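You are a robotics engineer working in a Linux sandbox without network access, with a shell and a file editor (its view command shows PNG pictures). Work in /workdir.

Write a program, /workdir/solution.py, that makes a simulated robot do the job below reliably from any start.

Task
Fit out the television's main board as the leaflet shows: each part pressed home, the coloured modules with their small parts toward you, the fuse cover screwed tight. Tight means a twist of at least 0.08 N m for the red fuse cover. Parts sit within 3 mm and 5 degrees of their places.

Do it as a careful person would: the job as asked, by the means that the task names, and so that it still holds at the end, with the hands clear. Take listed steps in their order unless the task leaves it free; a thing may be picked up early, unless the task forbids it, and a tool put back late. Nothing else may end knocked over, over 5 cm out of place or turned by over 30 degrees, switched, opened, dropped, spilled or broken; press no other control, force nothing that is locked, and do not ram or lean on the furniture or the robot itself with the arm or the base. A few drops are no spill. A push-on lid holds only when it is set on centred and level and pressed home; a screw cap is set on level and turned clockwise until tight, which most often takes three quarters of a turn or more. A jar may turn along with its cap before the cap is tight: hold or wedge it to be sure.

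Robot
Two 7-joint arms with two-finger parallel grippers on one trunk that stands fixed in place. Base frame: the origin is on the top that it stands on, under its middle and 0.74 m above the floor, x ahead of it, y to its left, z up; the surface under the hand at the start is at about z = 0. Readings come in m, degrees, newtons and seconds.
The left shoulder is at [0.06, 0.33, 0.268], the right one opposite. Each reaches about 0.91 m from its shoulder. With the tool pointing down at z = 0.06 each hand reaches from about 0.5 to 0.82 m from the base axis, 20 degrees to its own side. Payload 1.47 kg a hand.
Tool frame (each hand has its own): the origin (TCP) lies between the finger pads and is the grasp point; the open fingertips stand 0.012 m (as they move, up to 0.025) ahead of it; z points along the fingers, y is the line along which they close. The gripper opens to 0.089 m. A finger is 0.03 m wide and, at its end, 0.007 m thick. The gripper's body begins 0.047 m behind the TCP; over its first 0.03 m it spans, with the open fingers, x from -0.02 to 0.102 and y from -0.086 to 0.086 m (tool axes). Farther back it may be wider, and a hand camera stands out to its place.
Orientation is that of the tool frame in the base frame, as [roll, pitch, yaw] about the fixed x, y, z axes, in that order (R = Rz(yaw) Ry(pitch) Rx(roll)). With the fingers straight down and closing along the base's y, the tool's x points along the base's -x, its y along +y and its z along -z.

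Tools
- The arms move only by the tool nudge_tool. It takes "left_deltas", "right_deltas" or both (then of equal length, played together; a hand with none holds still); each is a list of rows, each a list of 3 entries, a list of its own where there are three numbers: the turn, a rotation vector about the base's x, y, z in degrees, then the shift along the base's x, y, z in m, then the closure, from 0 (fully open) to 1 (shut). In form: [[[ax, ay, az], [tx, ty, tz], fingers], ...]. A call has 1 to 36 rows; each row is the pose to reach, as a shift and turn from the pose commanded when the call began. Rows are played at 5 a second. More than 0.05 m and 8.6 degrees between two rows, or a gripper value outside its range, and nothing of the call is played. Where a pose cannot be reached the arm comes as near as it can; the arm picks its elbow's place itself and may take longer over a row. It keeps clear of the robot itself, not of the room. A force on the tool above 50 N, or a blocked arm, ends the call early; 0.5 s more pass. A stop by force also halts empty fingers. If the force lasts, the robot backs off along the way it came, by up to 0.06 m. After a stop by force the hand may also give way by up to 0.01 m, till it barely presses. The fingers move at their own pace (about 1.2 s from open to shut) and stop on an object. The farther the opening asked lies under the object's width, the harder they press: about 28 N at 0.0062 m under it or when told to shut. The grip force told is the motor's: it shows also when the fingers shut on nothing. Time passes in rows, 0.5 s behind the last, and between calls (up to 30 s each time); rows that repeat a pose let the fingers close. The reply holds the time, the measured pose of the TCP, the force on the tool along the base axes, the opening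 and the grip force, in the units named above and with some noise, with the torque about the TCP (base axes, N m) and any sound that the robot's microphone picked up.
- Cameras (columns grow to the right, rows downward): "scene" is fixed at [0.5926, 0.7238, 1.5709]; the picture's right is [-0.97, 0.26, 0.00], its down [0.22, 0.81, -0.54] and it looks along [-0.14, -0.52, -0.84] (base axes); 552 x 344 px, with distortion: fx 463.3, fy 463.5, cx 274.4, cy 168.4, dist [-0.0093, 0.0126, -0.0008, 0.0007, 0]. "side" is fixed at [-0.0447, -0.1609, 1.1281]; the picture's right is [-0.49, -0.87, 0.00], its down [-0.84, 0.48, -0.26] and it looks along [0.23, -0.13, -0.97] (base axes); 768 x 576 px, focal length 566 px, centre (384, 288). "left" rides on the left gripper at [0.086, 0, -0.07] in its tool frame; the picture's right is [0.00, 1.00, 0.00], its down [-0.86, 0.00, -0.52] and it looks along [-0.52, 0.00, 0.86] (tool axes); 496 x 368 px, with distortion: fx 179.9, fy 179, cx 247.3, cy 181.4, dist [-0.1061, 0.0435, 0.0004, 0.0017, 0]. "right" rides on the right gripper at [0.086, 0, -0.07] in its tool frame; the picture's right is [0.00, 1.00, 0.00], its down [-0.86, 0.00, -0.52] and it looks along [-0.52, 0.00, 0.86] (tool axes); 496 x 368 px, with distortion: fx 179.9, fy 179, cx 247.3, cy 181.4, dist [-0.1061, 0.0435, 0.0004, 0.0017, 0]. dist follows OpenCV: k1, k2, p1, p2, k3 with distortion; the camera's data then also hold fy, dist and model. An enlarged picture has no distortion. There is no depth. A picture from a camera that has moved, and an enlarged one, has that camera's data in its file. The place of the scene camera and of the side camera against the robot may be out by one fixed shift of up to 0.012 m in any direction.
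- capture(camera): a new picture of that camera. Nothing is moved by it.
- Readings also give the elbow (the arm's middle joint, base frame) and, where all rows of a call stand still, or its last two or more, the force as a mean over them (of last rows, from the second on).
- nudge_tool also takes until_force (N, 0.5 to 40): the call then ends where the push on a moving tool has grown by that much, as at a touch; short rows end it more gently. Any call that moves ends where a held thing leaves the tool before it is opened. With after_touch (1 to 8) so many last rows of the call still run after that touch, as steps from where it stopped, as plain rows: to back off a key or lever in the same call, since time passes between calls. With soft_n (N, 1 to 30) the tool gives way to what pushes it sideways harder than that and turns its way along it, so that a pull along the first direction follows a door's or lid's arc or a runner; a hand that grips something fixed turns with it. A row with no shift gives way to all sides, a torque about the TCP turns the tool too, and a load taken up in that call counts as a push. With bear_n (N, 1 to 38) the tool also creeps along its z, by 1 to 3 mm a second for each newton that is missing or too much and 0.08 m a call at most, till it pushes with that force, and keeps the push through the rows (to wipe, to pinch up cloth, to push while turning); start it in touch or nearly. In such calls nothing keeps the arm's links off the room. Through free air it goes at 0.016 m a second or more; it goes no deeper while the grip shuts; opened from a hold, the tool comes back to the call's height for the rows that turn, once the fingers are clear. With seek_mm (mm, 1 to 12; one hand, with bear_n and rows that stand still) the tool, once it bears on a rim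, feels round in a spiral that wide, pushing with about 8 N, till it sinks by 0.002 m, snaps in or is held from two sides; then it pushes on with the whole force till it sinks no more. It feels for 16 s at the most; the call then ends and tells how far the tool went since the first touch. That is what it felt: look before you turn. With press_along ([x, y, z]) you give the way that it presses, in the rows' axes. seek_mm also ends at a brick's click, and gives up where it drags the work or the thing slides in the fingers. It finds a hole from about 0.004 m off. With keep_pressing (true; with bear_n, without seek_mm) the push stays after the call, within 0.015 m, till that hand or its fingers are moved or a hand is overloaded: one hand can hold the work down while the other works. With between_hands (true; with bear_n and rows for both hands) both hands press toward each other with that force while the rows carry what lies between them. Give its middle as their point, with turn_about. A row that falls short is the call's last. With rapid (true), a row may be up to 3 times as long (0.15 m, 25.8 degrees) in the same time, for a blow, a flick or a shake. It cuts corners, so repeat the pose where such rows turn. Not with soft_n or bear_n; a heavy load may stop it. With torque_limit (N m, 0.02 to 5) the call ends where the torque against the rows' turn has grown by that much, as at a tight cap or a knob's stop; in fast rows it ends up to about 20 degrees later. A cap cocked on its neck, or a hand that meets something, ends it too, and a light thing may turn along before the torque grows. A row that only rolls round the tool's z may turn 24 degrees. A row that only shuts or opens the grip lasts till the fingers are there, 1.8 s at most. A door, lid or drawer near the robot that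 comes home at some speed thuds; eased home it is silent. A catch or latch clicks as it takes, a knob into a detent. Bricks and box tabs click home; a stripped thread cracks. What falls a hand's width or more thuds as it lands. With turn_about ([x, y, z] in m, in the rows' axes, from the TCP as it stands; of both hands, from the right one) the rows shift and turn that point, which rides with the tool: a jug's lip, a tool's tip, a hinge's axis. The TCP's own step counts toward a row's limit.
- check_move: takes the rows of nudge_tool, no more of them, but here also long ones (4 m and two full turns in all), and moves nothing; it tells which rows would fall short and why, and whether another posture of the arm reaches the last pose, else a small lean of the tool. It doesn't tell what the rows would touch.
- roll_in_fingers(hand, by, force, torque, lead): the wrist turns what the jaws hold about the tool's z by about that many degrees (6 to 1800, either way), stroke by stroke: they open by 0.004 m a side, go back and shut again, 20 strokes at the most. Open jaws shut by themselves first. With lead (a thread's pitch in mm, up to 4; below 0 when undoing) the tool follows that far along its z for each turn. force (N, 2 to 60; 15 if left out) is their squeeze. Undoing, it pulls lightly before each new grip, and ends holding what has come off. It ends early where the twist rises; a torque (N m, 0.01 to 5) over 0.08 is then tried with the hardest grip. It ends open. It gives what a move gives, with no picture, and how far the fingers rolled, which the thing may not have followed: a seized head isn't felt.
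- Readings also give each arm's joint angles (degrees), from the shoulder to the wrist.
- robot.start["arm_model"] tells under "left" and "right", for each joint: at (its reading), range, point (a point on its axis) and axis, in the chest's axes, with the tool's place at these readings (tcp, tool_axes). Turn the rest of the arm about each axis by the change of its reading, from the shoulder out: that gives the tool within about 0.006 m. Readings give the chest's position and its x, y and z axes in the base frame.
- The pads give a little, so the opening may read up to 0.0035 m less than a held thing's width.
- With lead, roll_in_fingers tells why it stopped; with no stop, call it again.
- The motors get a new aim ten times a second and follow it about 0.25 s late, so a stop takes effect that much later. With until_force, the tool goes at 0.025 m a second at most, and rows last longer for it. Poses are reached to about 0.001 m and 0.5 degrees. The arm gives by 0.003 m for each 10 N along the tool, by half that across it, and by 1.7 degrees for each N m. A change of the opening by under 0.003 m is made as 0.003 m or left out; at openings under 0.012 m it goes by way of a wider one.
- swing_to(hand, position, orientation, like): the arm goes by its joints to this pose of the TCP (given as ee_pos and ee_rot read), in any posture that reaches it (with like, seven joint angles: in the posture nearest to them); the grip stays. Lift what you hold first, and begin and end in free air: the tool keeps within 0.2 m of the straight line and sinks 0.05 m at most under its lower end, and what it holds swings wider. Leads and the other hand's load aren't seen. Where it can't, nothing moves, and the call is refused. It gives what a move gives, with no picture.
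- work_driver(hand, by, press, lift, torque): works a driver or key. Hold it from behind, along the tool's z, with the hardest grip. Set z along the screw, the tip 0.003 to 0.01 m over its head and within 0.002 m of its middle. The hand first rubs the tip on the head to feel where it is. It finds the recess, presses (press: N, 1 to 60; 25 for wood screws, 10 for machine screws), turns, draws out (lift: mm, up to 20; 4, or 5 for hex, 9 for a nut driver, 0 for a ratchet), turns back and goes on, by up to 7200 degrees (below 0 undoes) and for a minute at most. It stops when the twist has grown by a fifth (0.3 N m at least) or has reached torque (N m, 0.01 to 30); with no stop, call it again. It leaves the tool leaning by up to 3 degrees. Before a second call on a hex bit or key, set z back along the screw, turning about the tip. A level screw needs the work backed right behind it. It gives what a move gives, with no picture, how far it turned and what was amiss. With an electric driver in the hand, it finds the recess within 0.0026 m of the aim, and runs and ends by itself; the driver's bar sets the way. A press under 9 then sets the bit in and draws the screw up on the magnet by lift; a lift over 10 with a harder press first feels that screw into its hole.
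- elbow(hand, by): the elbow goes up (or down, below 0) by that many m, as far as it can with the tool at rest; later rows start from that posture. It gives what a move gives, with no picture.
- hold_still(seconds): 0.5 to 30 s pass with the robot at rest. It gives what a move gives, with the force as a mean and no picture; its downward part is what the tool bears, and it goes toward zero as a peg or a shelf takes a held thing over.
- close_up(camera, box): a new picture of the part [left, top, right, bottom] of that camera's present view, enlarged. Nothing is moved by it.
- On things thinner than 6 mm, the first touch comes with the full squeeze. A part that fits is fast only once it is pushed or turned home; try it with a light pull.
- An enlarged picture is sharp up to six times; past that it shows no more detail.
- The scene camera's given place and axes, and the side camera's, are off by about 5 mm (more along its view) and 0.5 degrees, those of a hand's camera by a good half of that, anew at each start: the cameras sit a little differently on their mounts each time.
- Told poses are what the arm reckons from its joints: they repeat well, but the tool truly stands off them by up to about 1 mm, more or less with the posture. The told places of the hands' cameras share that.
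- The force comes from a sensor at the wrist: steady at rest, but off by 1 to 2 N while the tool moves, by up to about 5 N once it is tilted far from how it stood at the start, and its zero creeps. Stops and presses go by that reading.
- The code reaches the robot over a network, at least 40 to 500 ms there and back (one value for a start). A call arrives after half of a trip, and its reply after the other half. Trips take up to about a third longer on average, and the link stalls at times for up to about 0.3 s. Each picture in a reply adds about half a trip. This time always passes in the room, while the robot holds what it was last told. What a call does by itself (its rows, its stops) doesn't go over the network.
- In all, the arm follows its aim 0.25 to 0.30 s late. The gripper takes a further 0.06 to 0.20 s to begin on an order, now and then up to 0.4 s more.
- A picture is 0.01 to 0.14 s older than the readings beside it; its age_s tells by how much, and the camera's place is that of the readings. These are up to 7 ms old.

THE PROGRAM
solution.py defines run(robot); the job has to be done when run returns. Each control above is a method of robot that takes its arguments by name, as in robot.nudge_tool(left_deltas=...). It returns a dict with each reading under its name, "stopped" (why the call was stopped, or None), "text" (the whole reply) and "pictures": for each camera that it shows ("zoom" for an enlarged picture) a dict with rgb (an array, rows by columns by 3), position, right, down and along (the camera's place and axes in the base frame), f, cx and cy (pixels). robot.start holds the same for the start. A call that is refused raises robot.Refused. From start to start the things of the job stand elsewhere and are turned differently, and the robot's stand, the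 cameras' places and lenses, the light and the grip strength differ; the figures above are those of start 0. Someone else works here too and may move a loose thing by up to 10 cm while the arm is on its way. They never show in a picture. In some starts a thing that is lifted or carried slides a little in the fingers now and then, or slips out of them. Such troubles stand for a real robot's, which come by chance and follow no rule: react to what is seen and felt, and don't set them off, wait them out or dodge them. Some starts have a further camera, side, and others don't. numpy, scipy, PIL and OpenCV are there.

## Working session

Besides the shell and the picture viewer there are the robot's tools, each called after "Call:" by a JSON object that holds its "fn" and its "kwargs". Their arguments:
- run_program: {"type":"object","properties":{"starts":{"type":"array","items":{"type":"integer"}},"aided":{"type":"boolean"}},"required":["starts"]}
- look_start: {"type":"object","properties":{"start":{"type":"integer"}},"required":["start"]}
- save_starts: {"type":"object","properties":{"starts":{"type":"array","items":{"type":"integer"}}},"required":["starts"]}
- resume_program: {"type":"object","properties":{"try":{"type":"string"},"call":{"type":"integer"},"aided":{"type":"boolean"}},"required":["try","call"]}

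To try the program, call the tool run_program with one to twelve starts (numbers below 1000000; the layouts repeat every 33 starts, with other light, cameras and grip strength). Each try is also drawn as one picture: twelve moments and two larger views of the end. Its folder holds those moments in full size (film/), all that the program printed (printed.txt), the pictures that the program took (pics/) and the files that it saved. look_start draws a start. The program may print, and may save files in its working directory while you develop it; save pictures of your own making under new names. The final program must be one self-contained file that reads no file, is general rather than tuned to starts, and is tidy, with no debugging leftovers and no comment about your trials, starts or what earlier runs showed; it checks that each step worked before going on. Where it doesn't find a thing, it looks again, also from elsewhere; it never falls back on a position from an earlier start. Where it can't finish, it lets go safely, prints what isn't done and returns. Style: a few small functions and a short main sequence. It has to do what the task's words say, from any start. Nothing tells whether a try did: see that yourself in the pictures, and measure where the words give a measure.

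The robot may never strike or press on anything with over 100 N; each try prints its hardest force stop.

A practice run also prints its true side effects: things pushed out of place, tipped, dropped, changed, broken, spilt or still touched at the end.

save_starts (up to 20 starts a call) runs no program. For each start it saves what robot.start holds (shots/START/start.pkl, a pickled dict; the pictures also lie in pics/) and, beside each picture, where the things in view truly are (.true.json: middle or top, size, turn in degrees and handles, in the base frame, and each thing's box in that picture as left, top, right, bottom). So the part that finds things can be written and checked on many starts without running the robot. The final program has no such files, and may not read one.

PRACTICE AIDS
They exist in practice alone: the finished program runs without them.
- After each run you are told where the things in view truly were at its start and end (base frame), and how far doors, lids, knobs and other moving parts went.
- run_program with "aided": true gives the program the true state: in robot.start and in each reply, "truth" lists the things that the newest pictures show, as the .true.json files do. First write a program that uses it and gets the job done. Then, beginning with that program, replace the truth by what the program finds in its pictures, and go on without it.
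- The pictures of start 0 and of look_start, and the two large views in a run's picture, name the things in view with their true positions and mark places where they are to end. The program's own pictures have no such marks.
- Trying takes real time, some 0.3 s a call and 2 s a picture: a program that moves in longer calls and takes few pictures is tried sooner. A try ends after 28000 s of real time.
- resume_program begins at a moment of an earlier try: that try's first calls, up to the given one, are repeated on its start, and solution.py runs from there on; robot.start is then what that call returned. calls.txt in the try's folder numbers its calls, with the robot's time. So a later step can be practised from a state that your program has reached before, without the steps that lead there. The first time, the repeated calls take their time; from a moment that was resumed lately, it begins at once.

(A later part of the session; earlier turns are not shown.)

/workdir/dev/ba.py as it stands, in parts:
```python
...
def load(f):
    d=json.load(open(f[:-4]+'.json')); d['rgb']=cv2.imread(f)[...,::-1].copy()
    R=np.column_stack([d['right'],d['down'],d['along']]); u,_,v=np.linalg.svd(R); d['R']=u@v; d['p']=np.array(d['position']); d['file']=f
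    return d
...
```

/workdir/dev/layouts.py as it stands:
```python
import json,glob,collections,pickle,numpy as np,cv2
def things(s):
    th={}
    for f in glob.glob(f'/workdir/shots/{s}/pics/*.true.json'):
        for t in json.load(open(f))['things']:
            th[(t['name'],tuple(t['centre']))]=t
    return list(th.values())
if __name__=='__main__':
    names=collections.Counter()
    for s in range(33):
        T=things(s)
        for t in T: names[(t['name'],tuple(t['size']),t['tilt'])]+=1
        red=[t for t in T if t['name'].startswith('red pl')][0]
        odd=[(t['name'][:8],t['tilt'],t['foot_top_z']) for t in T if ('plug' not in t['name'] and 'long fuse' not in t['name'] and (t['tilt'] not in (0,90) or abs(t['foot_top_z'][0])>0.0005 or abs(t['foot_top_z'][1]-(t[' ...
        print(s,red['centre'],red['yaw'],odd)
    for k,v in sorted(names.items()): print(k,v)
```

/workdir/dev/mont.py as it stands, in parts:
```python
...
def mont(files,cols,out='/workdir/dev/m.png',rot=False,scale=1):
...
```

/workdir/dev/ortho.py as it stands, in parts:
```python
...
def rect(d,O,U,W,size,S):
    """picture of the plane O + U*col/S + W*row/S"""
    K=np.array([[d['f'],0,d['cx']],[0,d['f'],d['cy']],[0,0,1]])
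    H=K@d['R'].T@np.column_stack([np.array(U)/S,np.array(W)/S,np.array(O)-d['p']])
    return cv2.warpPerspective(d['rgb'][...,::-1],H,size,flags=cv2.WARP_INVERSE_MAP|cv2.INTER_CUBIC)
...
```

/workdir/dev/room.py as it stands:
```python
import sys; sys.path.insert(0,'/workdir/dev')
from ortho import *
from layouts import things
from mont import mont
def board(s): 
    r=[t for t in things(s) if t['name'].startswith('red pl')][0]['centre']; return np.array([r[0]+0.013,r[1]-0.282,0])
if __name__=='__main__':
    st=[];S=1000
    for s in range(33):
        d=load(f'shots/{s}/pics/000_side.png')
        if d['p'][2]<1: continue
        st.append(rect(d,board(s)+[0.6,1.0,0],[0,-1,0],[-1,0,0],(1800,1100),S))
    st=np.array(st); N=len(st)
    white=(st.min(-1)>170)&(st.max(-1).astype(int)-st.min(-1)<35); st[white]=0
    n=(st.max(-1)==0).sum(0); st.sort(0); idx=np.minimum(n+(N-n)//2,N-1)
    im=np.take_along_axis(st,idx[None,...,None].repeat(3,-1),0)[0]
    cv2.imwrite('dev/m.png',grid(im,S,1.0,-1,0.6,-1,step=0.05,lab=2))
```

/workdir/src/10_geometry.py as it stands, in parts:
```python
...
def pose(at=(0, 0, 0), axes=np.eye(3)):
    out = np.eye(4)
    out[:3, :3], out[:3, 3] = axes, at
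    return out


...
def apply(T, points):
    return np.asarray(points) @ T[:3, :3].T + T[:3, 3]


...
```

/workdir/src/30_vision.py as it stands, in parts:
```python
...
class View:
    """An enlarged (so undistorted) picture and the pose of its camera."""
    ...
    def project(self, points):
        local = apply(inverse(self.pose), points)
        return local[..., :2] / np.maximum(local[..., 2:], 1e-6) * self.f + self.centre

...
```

View /workdir/dev/m.png

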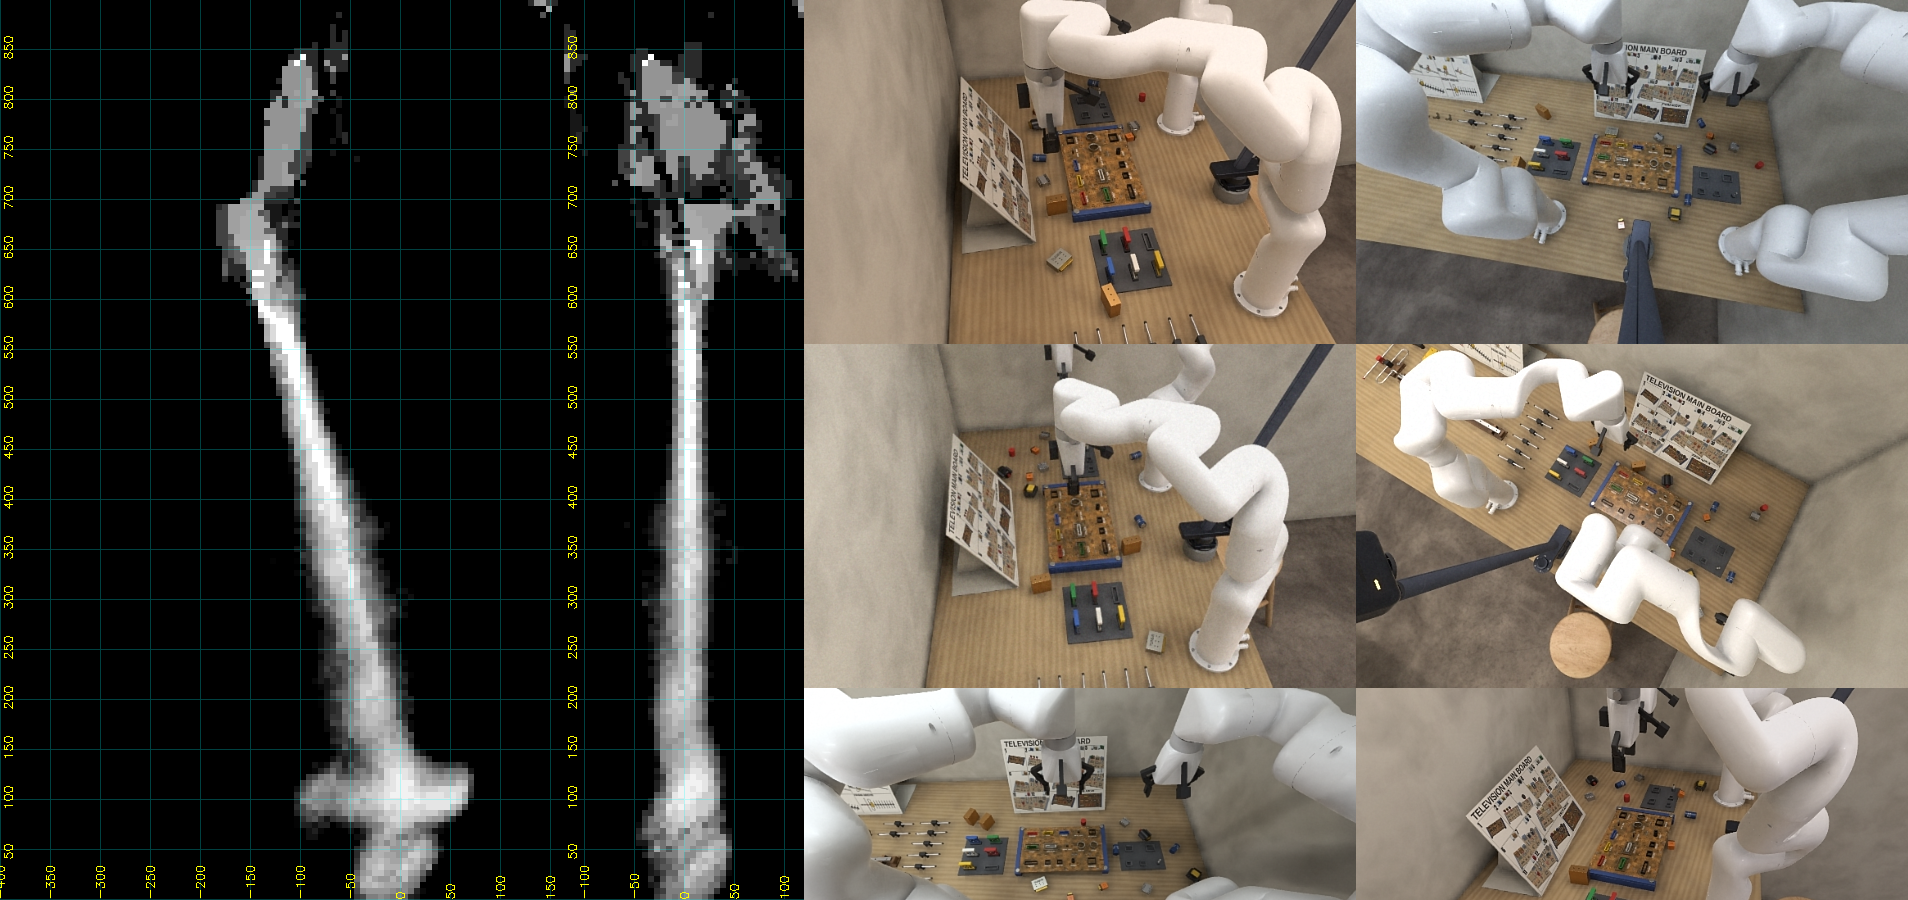

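```bash
cd /workdir && cat > src/20_arm.py <<'E'
# ---------------------------------------------------------------- the arms' geometry
# Joint angles are in degrees and in the right arm's sense; lengths are those of an arm stretched upward.

SHOULDER = {"left": np.array([0.06, 0.33, 0.268]), "right": np.array([0.06, -0.33, 0.268])}
SENSE = {"left": np.array([-1, 1, -1, 1, -1, 1, -1]), "right": np.ones(7)}
ELBOW, WRIST = np.array([0.0525, 0, 0.293]), np.array([-0.025, 0, 0.6355])
TOOL = pose([-0.101, 0, 0.8824], np.diag([-1, -1, 1]))
PIVOTS = np.array([0 * Z, 0 * Z, 0 * Z, ELBOW, WRIST, WRIST, TOOL[:3, 3]])
LOWEST, HIGHEST = np.array([-175, -116, -175, -3, -175, -95, -175]), np.array([175, 118, 175, 181, 175, 178, 175])
DOWN = pose(axes=np.diag([-1, 1, -1]))
CAMERA = pose([0.086, 0, -0.07], np.array([[0, 1, 0], [-0.8555, 0, -0.5178], [-0.5178, 0, 0.8555]]).T)
WIDEST = 88.9 * MM


def beads(a, b, radius):
    """Balls (centre and radius) that fill a capsule given in mm."""
    count = 1 + int(np.ceil(np.linalg.norm(np.subtract(b, a)) / (0.8 * radius)))
    return np.c_[np.linspace(a, b, count), np.full(count, radius)] * MM


LIMBS = [(0, beads((0, 0, -240), (0, 0, -110), 50)), (1, beads((0, 0, -70), (0, 0, 5), 52)),
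         (2, beads((0, 65, 0), (0, 65, 110), 50)), (2, beads((0, 0, 130), (0, 0, 200), 48)),
         (3, beads((15, 0, 230), (52, 0, 293), 48)), (4, beads((52, -60, 293), (-25, -50, 390), 46)),
         (4, beads((-25, 0, 400), (-25, 0, 470), 43)), (5, beads((-25, -30, 500), (-25, -60, 530), 33)),
         (5, beads((-25, -68, 560), (-25, -85, 635), 35)), (6, beads((-25, -55, 635), (-25, 0, 635), 43)),
         (6, beads((-101, 0, 615), (-101, 0, 700), 42))]
LINK_BALLS = np.vstack([balls for _, balls in LIMBS])
LINK_OF = np.concatenate([[link] * len(balls) for link, balls in LIMBS])
BODY_BALLS = np.vstack([beads((0, -14, -105), (0, 14, -105), 38), beads((0, 0, -150), (0, 0, -130), 42),
                        beads((0, -24, -67), (0, 24, -67), 20), beads((-43, 0, -92), (-43, 0, -106), 19),
                        beads((45, 0, -110), (75, 0, -95), 14), beads((89, -4, -74), (89, 4, -74), 22)])


def tip_ahead(opening):
    """How far the fingertips stand ahead of the TCP."""
    return np.sqrt(0.055 ** 2 - (opening / 2 - 0.009) ** 2) - 0.0299


def finger_balls(opening):
    """Points on both fingers and balls round their knuckles, in the tool frame."""
    inner, tip = opening / 2 / MM, tip_ahead(opening) / MM
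    skin = [(x, y, tip - back, 0) for back in (0, 5, 10, 16, 23, 31, 40, 50) for x in (-15.5, -8, 0, 8, 15.5)
            for y in (inner, inner + 7 + 0.44 * back)]
    finger = np.vstack([np.array(skin) * MM, beads((0, inner + 22, tip - 64), (0, 42, -90), 20)])
    return np.vstack([finger, finger * [1, -1, 1, 1]])


def moved(T, balls):
    return np.c_[apply(T, balls[:, :3]), balls[:, 3]]


def spin(axis, degrees):
    cross = np.cross(np.eye(3), axis)
    angle = np.radians(degrees)[..., None, None]
    return np.eye(3) + np.sin(angle) * cross + (1 - np.cos(angle)) * (cross @ cross)


def links(side, joints):
    """How each link is displaced from the stretched arm, for rows of joint angles."""
    out = np.tile(pose(SHOULDER[side]), (len(joints), 8, 1, 1))
    for j, pivot in enumerate(PIVOTS):
        R, before = spin(Y if j % 2 else Z, joints[:, j]), out[:, j, :3, :3]
        out[:, j + 1, :3, :3] = before @ R
        out[:, j + 1, :3, 3] = out[:, j, :3, 3] + (before @ (pivot - R @ pivot)[..., None])[..., 0]
    return out


def tool_pose(side, joints):
    return links(side, joints[None])[0, 7] @ TOOL


def arm_balls(side, joints, hand):
    """Centres of the links' balls and then of the hand's (given in the tool frame), for rows of joint angles."""
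    local = np.vstack([LINK_BALLS[:, :3] * [1, SENSE[side][0], 1], apply(TOOL, hand[:, :3])])
    frames = links(side, joints)[:, np.r_[LINK_OF, np.full(len(hand), 7)], :3]
    return np.einsum("nbij,bj->nbi", frames[..., :3], local) + frames[..., 3]


def postures(side, T):
    """Joint angles that reach the tool pose T: a row for each branch and angle of the last joint, NaN if none."""
    q7 = np.repeat(np.arange(-168.0, 169, 4), 2)
    R6 = T[:3, :3] @ TOOL[:3, :3].T @ spin(Z, -q7)
    seen = (SHOULDER[side] - T[:3, 3]) @ R6 - (WRIST - TOOL[:3, 3])
    forearm = WRIST - ELBOW
    with np.errstate(invalid="ignore"):
        bend = np.arccos(((seen ** 2).sum(1) - ELBOW @ ELBOW - forearm @ forearm)
                         / (2 * np.linalg.norm(ELBOW) * np.linalg.norm(forearm)))
        q4 = np.degrees(bend + np.arctan2(*ELBOW[::2]) - np.arctan2(*forearm[::2]))
        wanted = -spin(Y, -q4) @ ELBOW - forearm
        q6 = np.degrees(np.resize([1, -1], len(q7)) * np.arccos(wanted[:, 2] / np.hypot(seen[:, 0], seen[:, 2]))
                        - np.arctan2(seen[:, 0], seen[:, 2]))
    tipped = (spin(Y, q6) @ seen[..., None])[..., 0]
    q5 = np.degrees(np.arctan2(0, wanted[:, 0]) - np.arctan2(tipped[:, 1], tipped[:, 0]))
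    R3 = R6 @ (spin(Y, q4) @ spin(Z, q5) @ spin(Y, q6)).transpose(0, 2, 1)
    shoulder = np.degrees(np.c_[np.arctan2(R3[:, 1, 2], R3[:, 0, 2]), np.arccos(np.clip(R3[:, 2, 2], -1, 1)),
                                np.arctan2(R3[:, 2, 1], -R3[:, 2, 0])])
    rest = np.c_[q4, q5, q6, q7]
    joints = np.vstack([np.c_[shoulder, rest], np.c_[shoulder * [1, -1, 1] + [180, 0, 180], rest]])
    joints = (joints + 180) % 360 - 180
    joints[~((joints > LOWEST + 4) & (joints < HIGHEST - 4)).all(1)] = np.nan
    return joints
E
cat > dev/t3.py <<'E'
from core import *
from room import board
from ortho import rect,grid,load
for s in (0,2,5,12):
    d=pickle.load(open(f'shots/{s}/start.pkl','rb'))
    for side in ('left','right'):
        q=np.array(d[side+'_joint angles'])*SENSE[side]; T=tool_pose(side,q)
        t=time.time(); P=postures(side,T); dt=time.time()-t; ok=~np.isnan(P[:,0]); P=P[ok]
        err=max(np.abs(tool_pose(side,p)-T).max() for p in P)
        print(side,T[:3,3]-d[side+'_ee_pos'],len(P),err,P[np.abs(P-q).max(1).argmin()].round(),q.round(),'%.1f ms'%(dt*1e3))
# leaflet
ims=[]
for s,c in ((1,'scene'),(7,'scene'),(25,'scene'),(12,'scene'),(4,'scene'),(20,'scene')):
    v=pickle.load(open(f'shots/{s}/start.pkl','rb'))['pictures'][c]; V=View(v); im=cv2.resize(v['rgb'][...,::-1],None,fx=1.7,fy=1.7); b=board(s)
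    for poly in ([(.222,.212,0),(.222,-.212,0),(.35,-.212,.272),(.35,.212,.272)],[(.435,-.575,0),(.435,1,0),(.435,1,.5),(.435,-.575,.5)],[(.435,-.575,0),(-.415,-.575,0),(-.415,-.575,.5),(.435,-.575,.5)]):
        P=np.array(poly)+b; P=np.vstack([np.linspace(P[i],P[(i+1)%4],30) for i in range(4)])
        for p in V.project(P)*1.7:
            if np.abs(p).max()<3000: cv2.circle(im,tuple(p.astype(int)),1,(0,255,0),-1)
    ims.append(im)
mont(ims,2)
E
python3 dev/t3.py
```

```text
left [-0.0006 -0.0005  0.0005] 67 1.975958459354832e-15 [-22.   6. -29.  95.   3.  80. 128.] [-45.   5.  -5.  95.   0.  80. 130.] 1.4 ms
right [-0.0001  0.0001 -0.0001] 118 1.4558666772135354e-15 [-61. -36.  25. 136.  15.  78. 136.] [-58. -35.  22. 137.  13.  77. 138.] 0.6 ms
left [-0.0002 -0.0007 -0.0003] 99 1.3689136629801979e-15 [-56. -22.  19. 124.   7.  77. 140.] [-54. -22.  17. 124.   6.  77. 140.] 0.7 ms
right [-0.0003 -0.      0.0001] 104 1.4682265819798701e-15 [-89. -65.  57. 124.  50. 100. 136.] [-89. -65.  57. 124.  50. 100. 136.] 0.7 ms
left [ 0.0003  0.0001 -0.0002] 56 1.2556145359554627e-15 [-42.  10.   2.  86.  -0.  84. 140.] [-30.  10. -12.  86.   2.  84. 138.] 0.8 ms
right [0.0002 0.0003 0.0001] 124 1.4812370080496962e-15 [-49. -36.  27. 127.  16.  87. 152.] [-48. -36.  26. 127.  15.  86. 152.] 0.6 ms
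left [-0.0004 -0.0005 -0.0005] 72 1.1817803680091998e-15 [-33.   2. -15. 103.   1.  75. 132.] [-43.   2.  -5. 103.   0.  75. 132.] 0.8 ms
right [ 0.0002  0.0003 -0.0001] 114 1.6390968443635856e-15 [-87. -37.  -1. 138.  -1.  79.  92.] [-88. -37.  -1. 138.  -0.  79.  92.] 0.7 ms
```

View /workdir/dev/m.png

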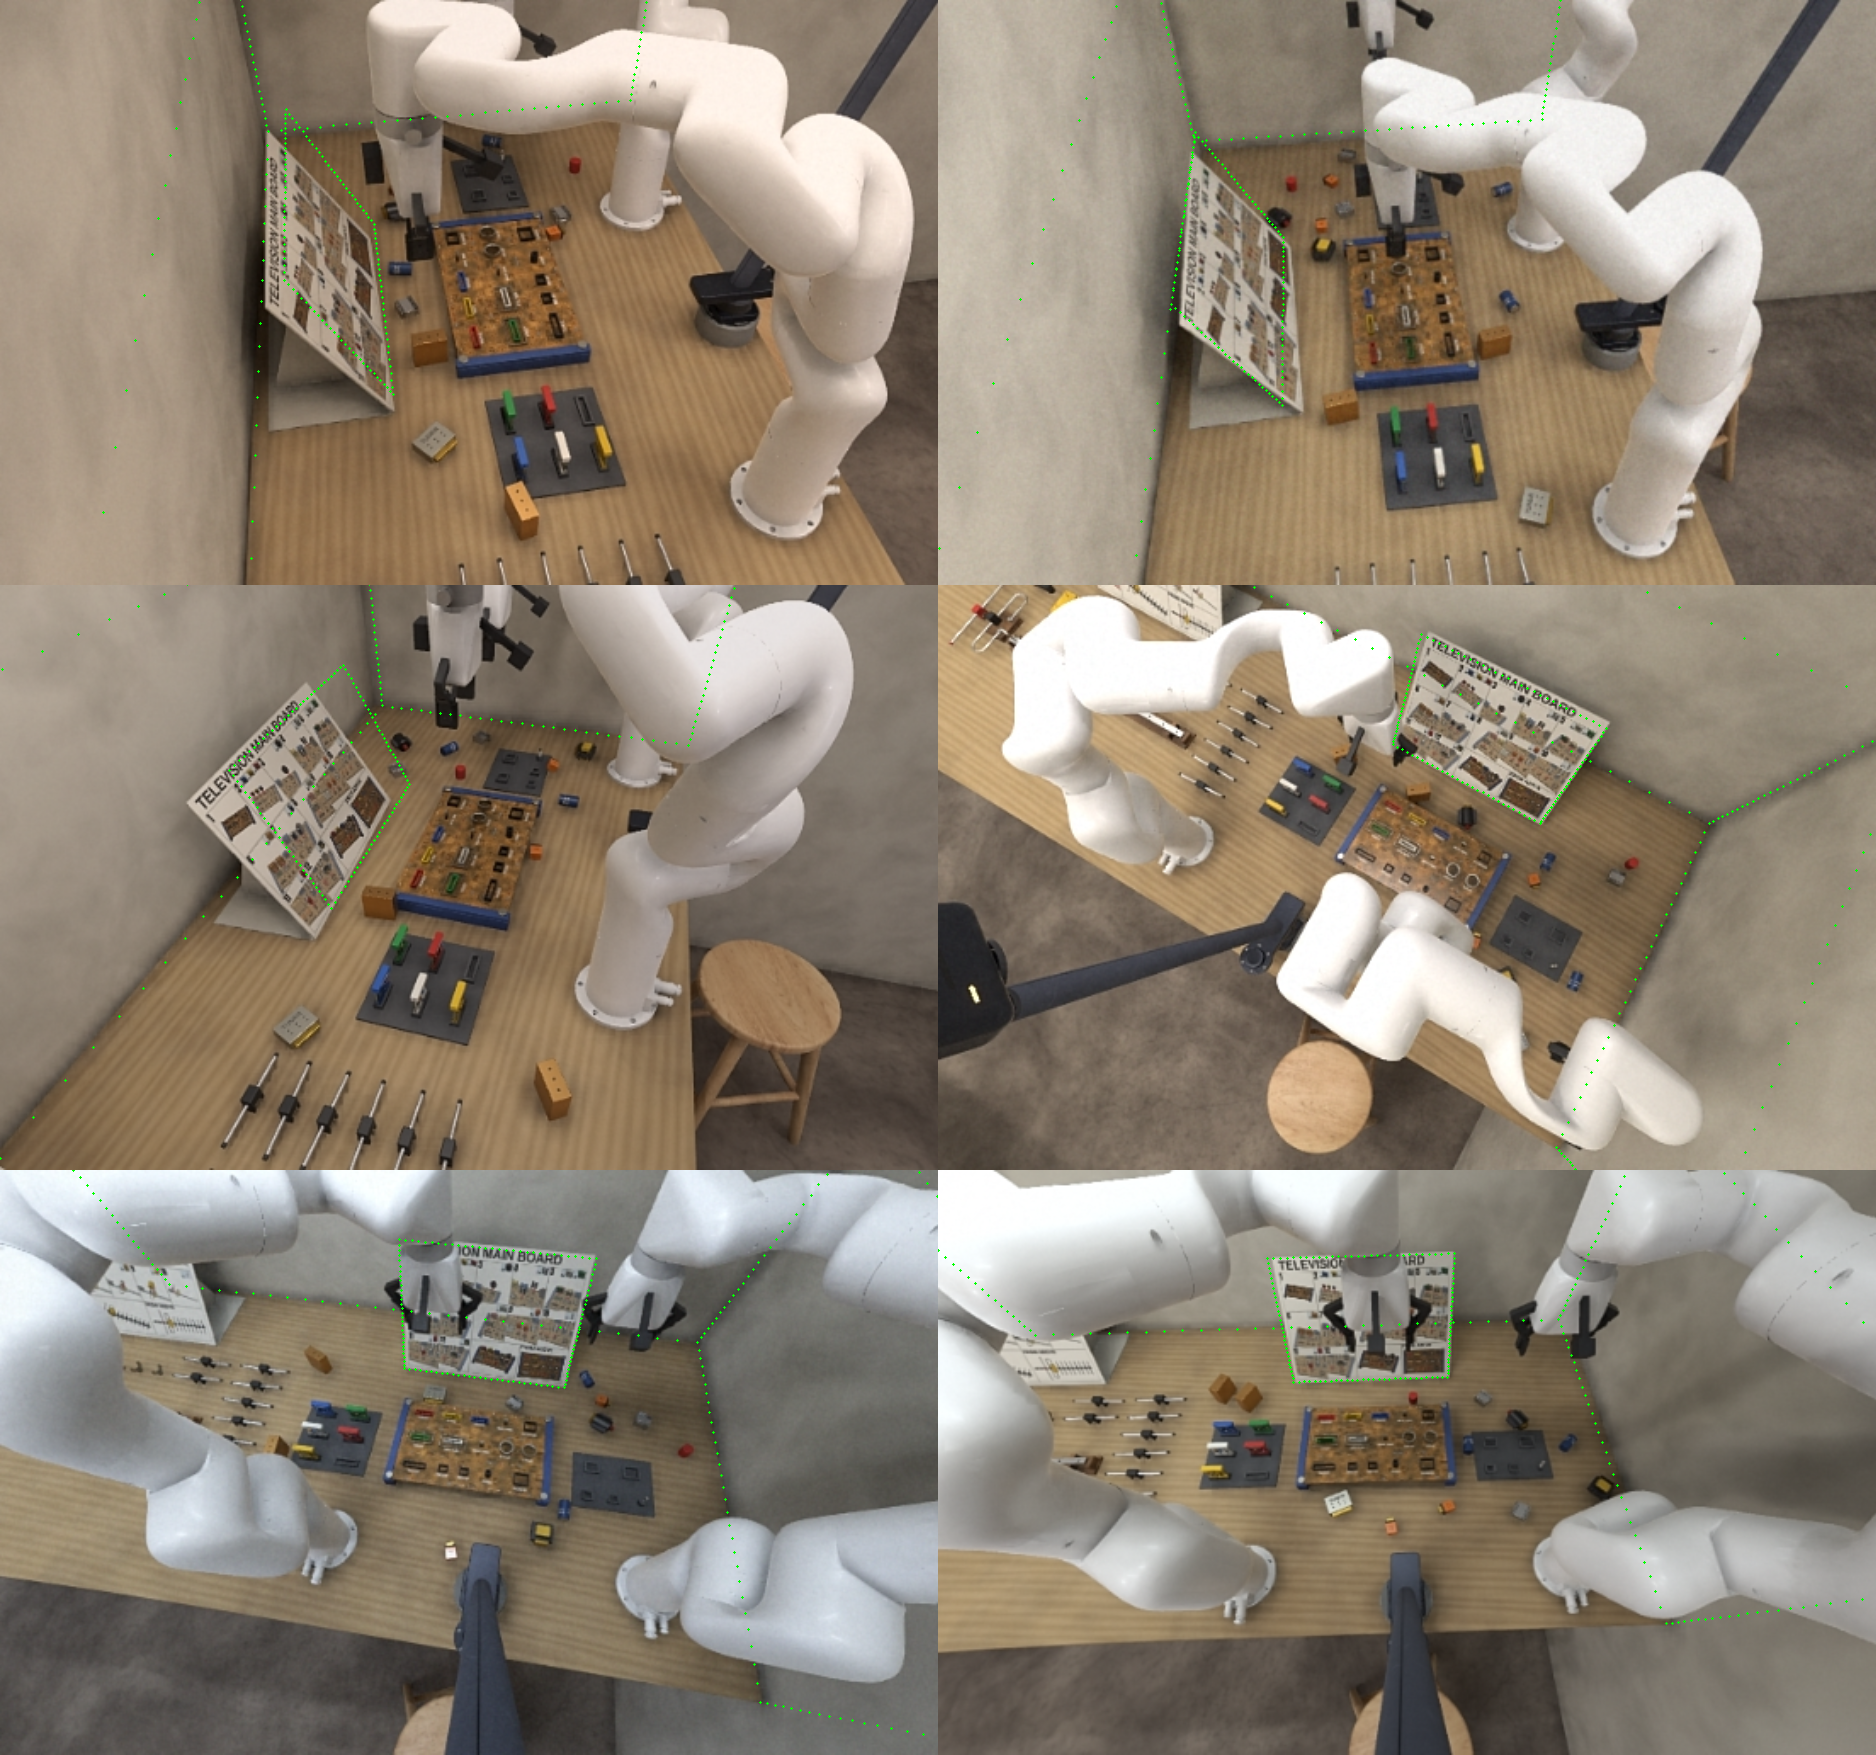

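```bash
cd /workdir && cat > dev/t4.py <<'E'
from core import *
from room import board
from ortho import rect,grid,load
ims=[]
for s in range(33):
    best=None
    for c in ('side','scene'):
        d=load(f'shots/{s}/pics/000_{c}.png')
        im=rect(d,board(s)+[0.5,0.62,0],[0,-1,0],[-1,0,0],(480,260),400)
        sc=((im.min(2)>170)&(im.max(2).astype(int)-im.min(2)<35))[100:].mean()+(im.max(2)==0).mean()
        if best is None or sc<best[0]: best=(sc,im)
    im=best[1].copy()
    def P(u,v): return int((0.62-v)*400),int((0.5-u)*400)
    for a in ((.107,.179,-.107,-.179),(.075,.417,-.1,.235),(.037,-.235,-.1,-.415),(.222,.212,.4,-.212),(.175,.5,-.13,.7)): cv2.rectangle(im,P(*a[:2]),P(*a[2:]),(0,255,0))
    cv2.putText(im,str(s),(3,15),0,.5,(0,255,255),1); ims.append(im)
mont(ims[:28],4)
E
python3 dev/t4.py
```

```text
(no output)
```

View /workdir/dev/m.png

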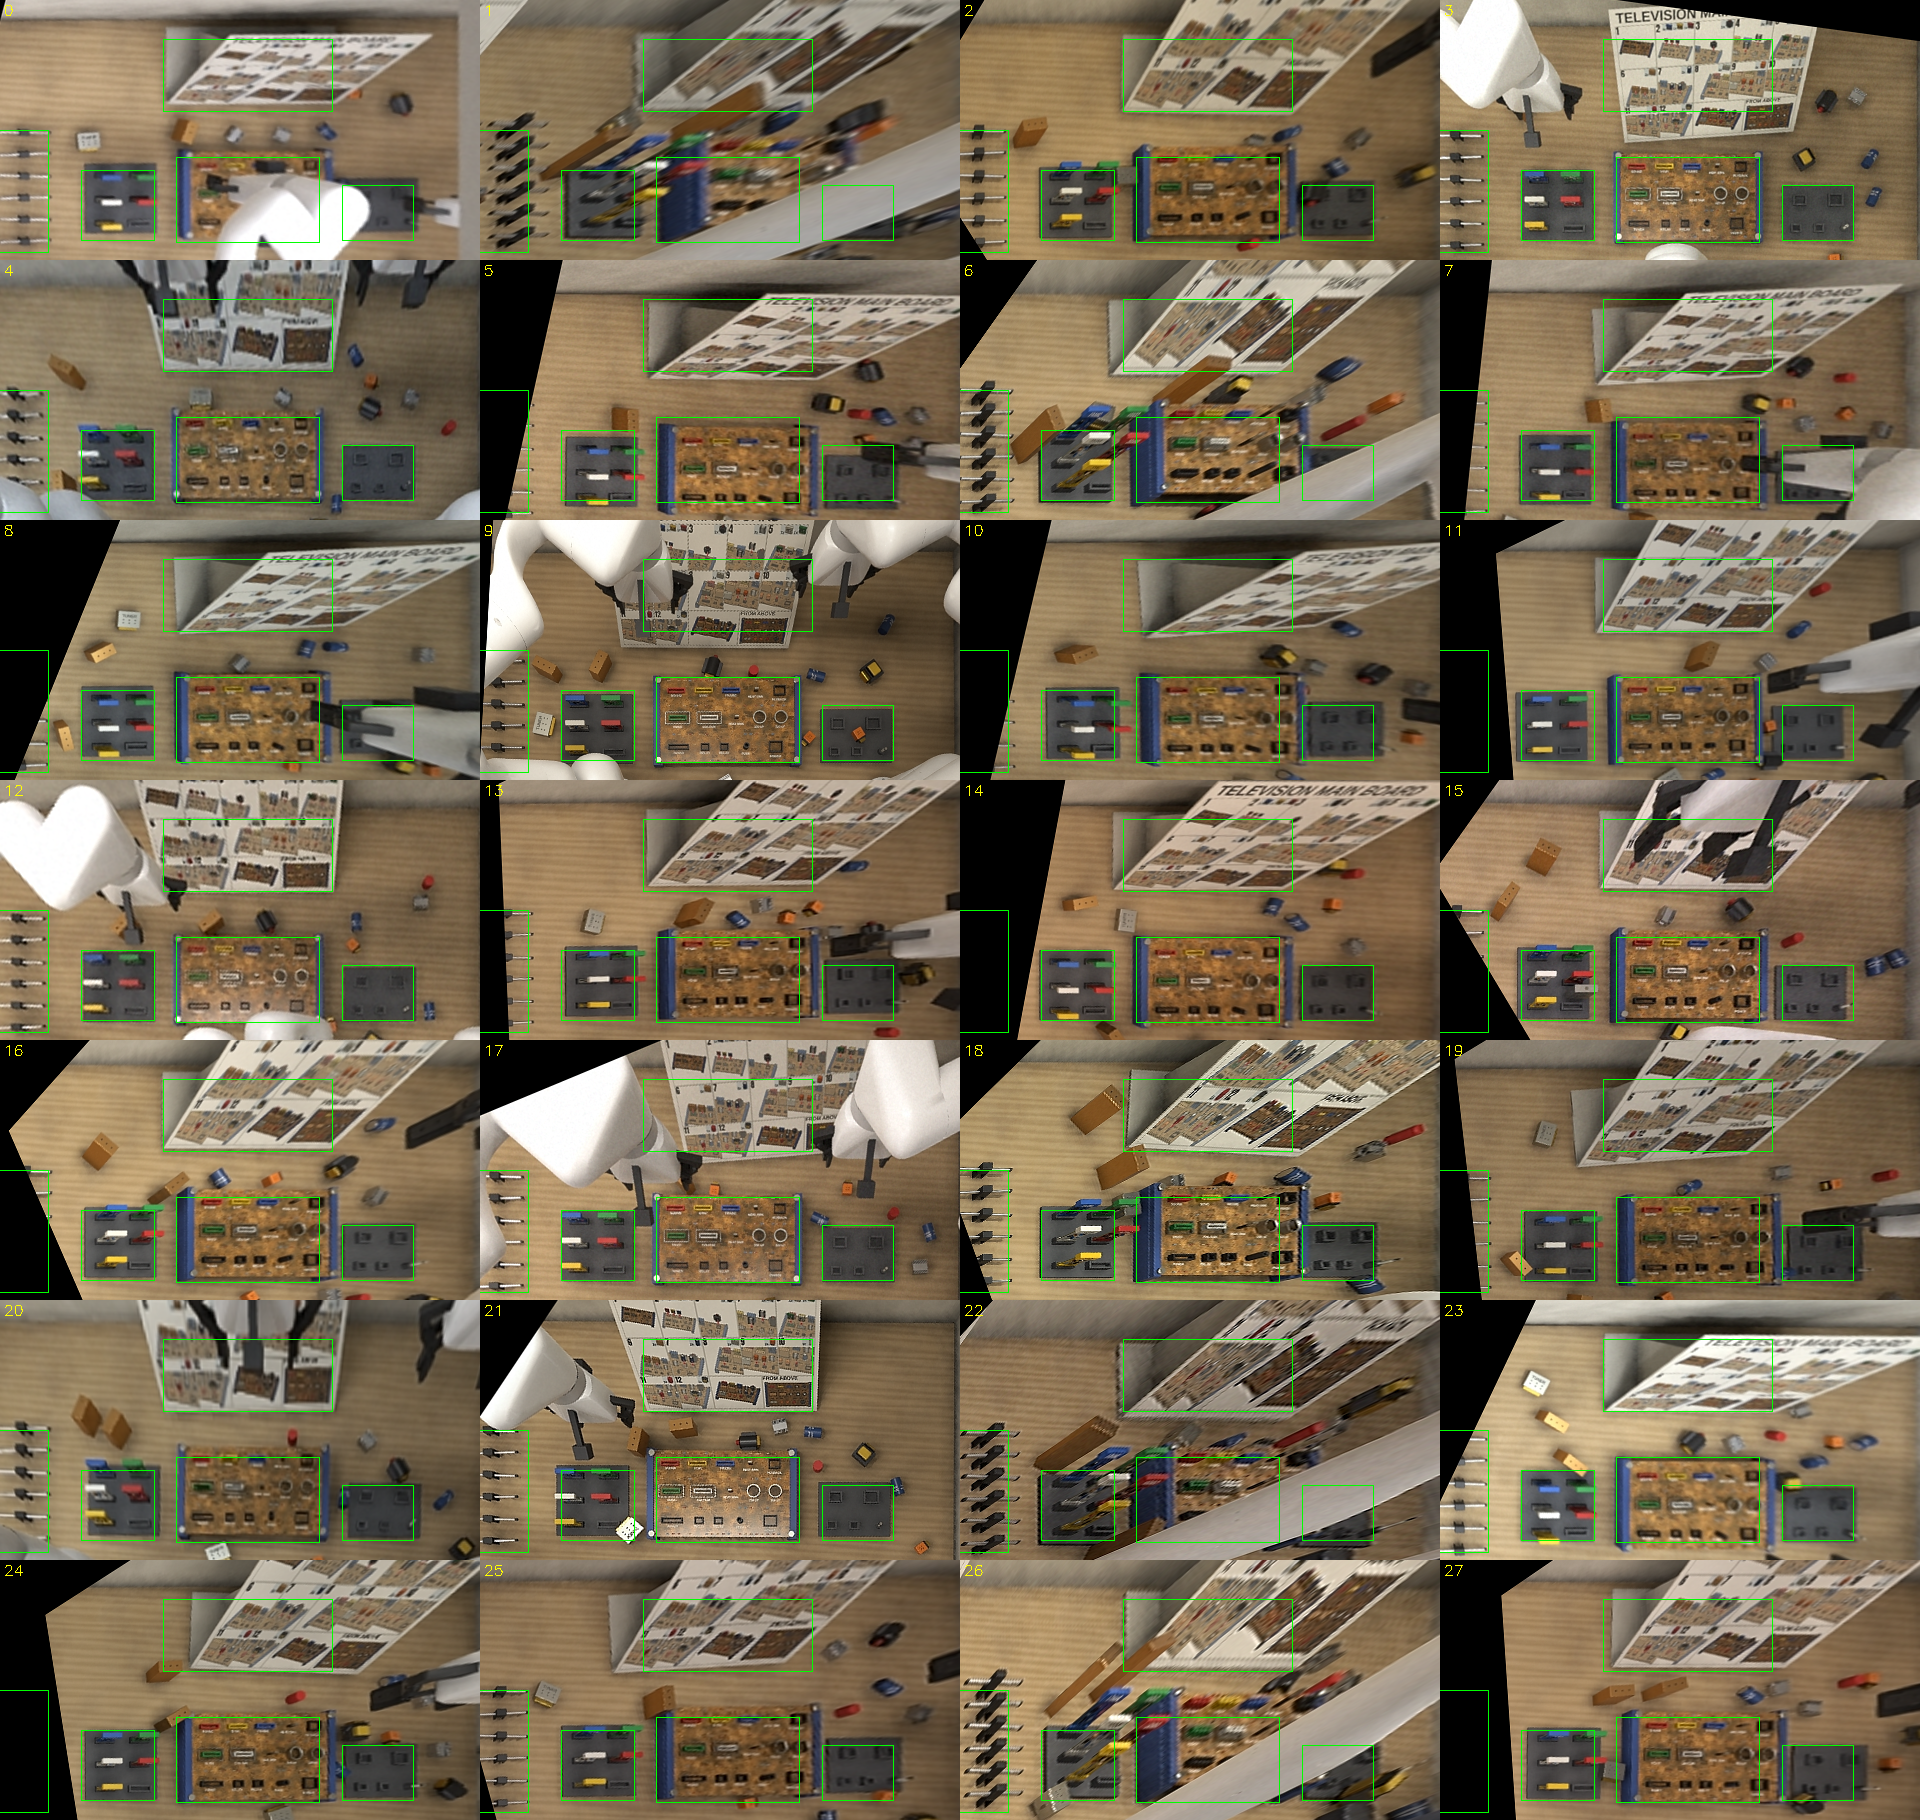

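```bash
cd /workdir && cat dev/s6.py; cut -c1-260 runs/010_start0/printed.txt | head -90
```

```text
def G(w): return float(np.clip(1-w/0.0889,0,1))
def tr(r,name): return [(t['centre'],t['yaw'],t['tilt']) for t in r.get('truth',[]) if name in t['name']]
def run(robot):
    out=open('log.txt','w'); log=[]
    def P(*a): print(*a,file=out,flush=True)
    R=Hand(robot,'right'); L=Hand(robot,'left')
    R.move([0.3,-0.55,0.3])
    Q=rz(-90)@DOWN
    L.swing([0.297,-0.008,0.2],Q,like=[20,0,30,110,0,70,100])
    for mode,name,src,dst in ((0,'red',(0.297,-0.008),(0.3825,-0.1645)),(1,'yellow',(0.237,0.078),(0.3826,-0.2315)),(2,'blue',(0.357,0.078),(0.3827,-0.2988)),(3,'green',(0.357,-0.008),(0.3153,-0.169)),(4,'white',(0.297,0.078),(0.3155,-0.245))):
        L.move([*src,0.16],Q,g=G(0.03),hold=3); L.move([*src,0.069],hold=1,step=0.02)
        L.move(g=1,hold=4)
        L.move([*src,0.16],hold=2)
        d=np.array(dst)
        L.move([*d,0.16]); L.move([*d,0.069+0.022+0.009],hold=3); f0=L.f
        def show(tag):
            log.append((name,tag,L.p.copy(),L.R.copy(),{k:v for k,v in L.r.items() if k!='pictures'}))
            P(name,tag,L.r['t'],((L.mp-[*dst,0.091])*1000).round(1),(Rot.from_matrix(L.mR@Q.T).as_rotvec(degrees=True)).round(1),L.f-f0,L.tq,[e for e in L.extra(L.r) if 'allow' not in e],tr(L.r,name))
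        show('start'); still=[[[0,0,0],[0,0,0],1]]
        if mode==0:
            for k in range(1,8): L.move([*d,0.1-k*0.004],hold=2,quiet=True); show(k)
        if mode==1:
            for k in range(3): L.take(robot.nudge_tool(left_deltas=still*10,bear_n=28)); show('bear')
        if mode==2:
            for k in range(3): L.take(robot.nudge_tool(left_deltas=still*10,bear_n=28,soft_n=2)); show('bearsoft')
        if mode==3:
            for k in range(2): L.take(robot.nudge_tool(left_deltas=still*10,bear_n=28,seek_mm=3)); show('seek')
        if mode==4:
            for k in range(1,10):
                e=Rot.from_matrix(Q@L.mR.T).as_matrix(); f=L.f-f0
                p=L.p+[f[0]*0.0003,f[1]*0.0003,-0.003]
                rv=Rot.from_matrix(e).as_rotvec(degrees=True)
                L.take(robot.nudge_tool(left_deltas=[[rv.tolist(),(p-L.p).tolist(),1]]*3)); L.p=p; L.R=e@L.R; show(k)
        L.take(robot.hold_still(seconds=0.5)); show('still')
        L.take(robot.nudge_tool(left_deltas=[[[0,0,0],[0,0,0],G(0.03)]]*4)); L.g=G(0.03); show('open')
        L.p=L.mp.copy(); L.R=L.mR.copy(); L.move([*d,0.16],Q); show('up')
        L.swing([*d,0.17],Q)
    pickle.dump(log,open('log.pkl','wb'))
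MOVE left stopped None err [-0.001   0.0022 -0.0186] ["left joints allow a turn about the tool's z of: [360.0, -10.0]"]
MOVE left stopped None err [-0.0022  0.0012 -0.0184] ["left joints allow a turn about the tool's z of: [350.0, -30.0]"]
MOVE left stopped None err [-0.0034  0.0074 -0.0261] ["left joints allow a turn about the tool's z of: [340.0, -30.0]"]
MOVE left stopped None err [-0.0049  0.0026 -0.0051] ["left joints allow a turn about the tool's z of: [360.0, -30.0]"]
MOVE left stopped None err [-0.0018  0.0065 -0.0176] ["left joints allow a turn about the tool's z of: [350.0, -30.0]"]
```

```bash
cd /workdir && cut -c1-230 runs/010_start0/log.txt | grep -v '^red [1-5]' | grep -v '^white [1-5]'
```

```text
red start 18.1 [-0.2  0.5  8.9] [-0.1  0.1 -0. ] [0. 0. 0.] [ 0.01 -0.01  0.01] [] [([0.382, -0.165, 0.063], -90.0, 1)]
red 6 25.4 [ 1.4 -1.6  3.6] [-0.1 -0.   0.1] [-5.  13.7 32.6] [0.41 0.27 0.01] [] [([0.383, -0.166, 0.058], -90.0, 3)]
red 7 26.7 [ 1.  -1.8 -1.1] [-0.2 -0.1  0. ] [-4.9 13.5 31.1] [ 0.32  0.23 -0.01] ['heard: snap'] [([0.383, -0.166, 0.054], -90.0, 2)]
red still 27.8 [ 1.  -1.8 -1.1] [-0.2 -0.1  0. ] [-4.9 13.6 31. ] [ 0.31  0.25 -0.01] [] [([0.383, -0.166, 0.054], -90.0, 2)]
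red open 30.0 [ 0.8 -1.7 -1.2] [-0.2 -0.1  0. ] [0.1 0.1 0.3] [-0.01  0.01  0.  ] [] [([0.382, -0.166, 0.054], -90.0, 2)]
red up 31.0 [-1.   2.2 50.4] [0.3 0.1 0.1] [-0.1  0.5 -0.2] [-0.05 -0.04  0.  ] [] [([0.382, -0.166, 0.054], -90.0, 2)]
yellow start 45.3 [0.1 0.3 9. ] [ 0.2 -0.1 -0. ] [0. 0. 0.] [-0.08  0.03  0.  ] [] [([0.383, -0.231, 0.062], -90.0, 0)]
yellow bear 47.9 [ 1.7 -1.1  4. ] [0.1 0.1 0. ] [-6.2 11.7 27. ] [ 0.42  0.35 -0.02] [] [([0.383, -0.233, 0.058], -90.0, 3)]
yellow bear 50.5 [ 2.  -1.2  3.9] [0.1 0.  0.1] [-6.2 12.3 28.1] [ 0.39  0.37 -0.01] [] [([0.383, -0.233, 0.058], -90.0, 3)]
yellow bear 53.2 [ 2.  -1.2  3.8] [0.1 0.  0.1] [-6.1 12.  27.8] [0.42 0.37 0.01] [] [([0.383, -0.233, 0.058], -90.0, 3)]
yellow still 54.3 [ 2.  -1.2  3.7] [0.1 0.  0.1] [-5.9 12.  27.8] [0.4  0.38 0.01] [] [([0.383, -0.233, 0.058], -90.0, 3)]
yellow open 56.5 [ 1.5 -1.2  3.8] [ 0.2 -0.  -0. ] [-0.3 -0.7  0.5] [ 0.03 -0.01  0.01] [] [([0.383, -0.233, 0.058], -90.0, 3)]
yellow up 57.6 [-2.2  1.2 50.6] [-0.  -0.1 -0. ] [-0.2 -0.3  0.5] [-0.02 -0.01  0.  ] [] [([0.383, -0.233, 0.058], -90.0, 3)]
blue start 71.3 [-0.1  0.4  8.9] [-0.  -0.1 -0. ] [0. 0. 0.] [ 0.   -0.02  0.01] [] [([0.382, -0.299, 0.063], -90.0, 0)]
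blue bearsoft 73.9 [-0.1  0.2 -1. ] [-0.7 -0.3 -0.1] [-0.8  2.1 26.8] [ 0.12 -0.01  0.03] ['heard: snap'] [([0.382, -0.299, 0.054], -90.0, 1)]
blue bearsoft 76.5 [-0.5  0.3 -1.2] [-0.9 -0.4 -0.1] [-1.   2.2 28.4] [ 0.06 -0.02  0.02] [] [([0.382, -0.299, 0.054], -90.0, 0)]
blue bearsoft 79.1 [-0.5  0.4 -1.3] [-1.1 -0.3 -0.2] [ 0.4 -0.7 28.7] [0.06 0.06 0.04] [] [([0.382, -0.299, 0.054], -90.0, 0)]
blue still 80.1 [-0.5  0.5 -1.3] [-1.3 -0.3 -0.1] [ 1.3 -1.5 26.9] [-0.27 -0.06 -0.03] [] [([0.382, -0.299, 0.054], -90.0, 0)]
blue open 82.5 [-0.5  0.5 -1.3] [-1.3 -0.4 -0.1] [0.  0.1 0.4] [-0.02 -0.03  0.  ] [] [([0.382, -0.299, 0.054], -90.0, 0)]
blue up 83.6 [-3.4  7.4 42.9] [ 1.9  1.1 -0.1] [0.  0.3 0. ] [-0.05 -0.03  0.01] [] [([0.382, -0.299, 0.054], -90.0, 0)]
green start 96.4 [ 0.4 -0.3  9.3] [-0.1 -0.   0.1] [0. 0. 0.] [0.01 0.02 0.01] [] [([0.315, -0.169, 0.063], -90.0, 1)]
green seek 107.3 [4.  2.6 0.5] [-0.9  3.5 -0.1] [-0.5 -0.8  1.4] [ 0.15 -0.11  0.  ] ['the left tool went since the first touch: [0.0036, 0.0032, -0.0052]', 'heard: snap', 'stopped in row 10 (left hand): it sank and bears again, o
green seek 124.5 [ 4.7  1.5 -0.7] [-0.2  5.1  0.8] [ 5.3 -4.1  5.6] [ 0.04 -0.34 -0.22] ['the left tool went since the first touch: [0.0005, -0.0013, -0.0012]'] [([0.317, -0.168, 0.054], -89.0, 5)]
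green still 125.6 [ 4.6  1.6 -0.7] [-0.2  5.1  0.8] [ 5.3 -3.9  5.8] [ 0.02 -0.32 -0.21] [] [([0.317, -0.168, 0.054], -89.0, 5)]
green open 127.8 [ 4.5  1.6 -0.7] [-0.2  5.   0.8] [ 0.  -0.1  0.7] [0.03 0.03 0.01] [] [([0.317, -0.168, 0.054], -90.0, 4)]
green up 128.9 [-4.9  2.6 63.9] [ 0.4  1.  -0.4] [ 0.  -0.1  0.7] [0.04 0.03 0.  ] [] [([0.317, -0.168, 0.054], -90.0, 4)]
white start 142.0 [-0.1  0.   8.8] [ 0.  -0.2 -0. ] [0. 0. 0.] [0.01 0.   0.01] [] [([0.315, -0.245, 0.062], -90.0, 1)]
white 6 149.4 [ 0.3 -0.7  4.5] [-0.2  0.  -0.1] [-1.8  3.5 18.9] [0.06 0.15 0.03] [] [([0.315, -0.246, 0.058], -90.0, 1)]
white 7 150.6 [ 0.2 -0.6  4.4] [-0.3 -0.1 -0.1] [-1.9  3.7 22.6] [0.14 0.16 0.03] [] [([0.315, -0.246, 0.058], -90.0, 1)]
white 8 151.8 [-0.1  0.1 -0.5] [-0.2 -0.2 -0.2] [-1.4  2.6 20.5] [-0.09  0.04  0.02] ['heard: snap'] [([0.315, -0.245, 0.054], -90.0, 0)]
white 9 153.0 [-0.1  0.1 -0.5] [-0.2 -0.1  0.2] [-1.1  2.9 22.7] [-0.26  0.03 -0.03] [] [([0.315, -0.245, 0.054], -90.0, 0)]
white still 154.0 [-0.1  0.1 -0.5] [-0.2 -0.1  0.2] [-1.3  2.6 22.6] [-0.22  0.    0.  ] [] [([0.315, -0.245, 0.054], -90.0, 0)]
white open 156.2 [-0.2  0.2 -0.5] [-0.2 -0.2  0.2] [0.1 0.  0.4] [0.02 0.   0.01] [] [([0.315, -0.245, 0.054], -90.0, 0)]
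white up 157.2 [-1.8  6.5 51.4] [1.5 0.4 0.2] [0.1 0.3 0.2] [-0.03  0.    0.01] [] [([0.315, -0.245, 0.054], -90.0, 0)]
```

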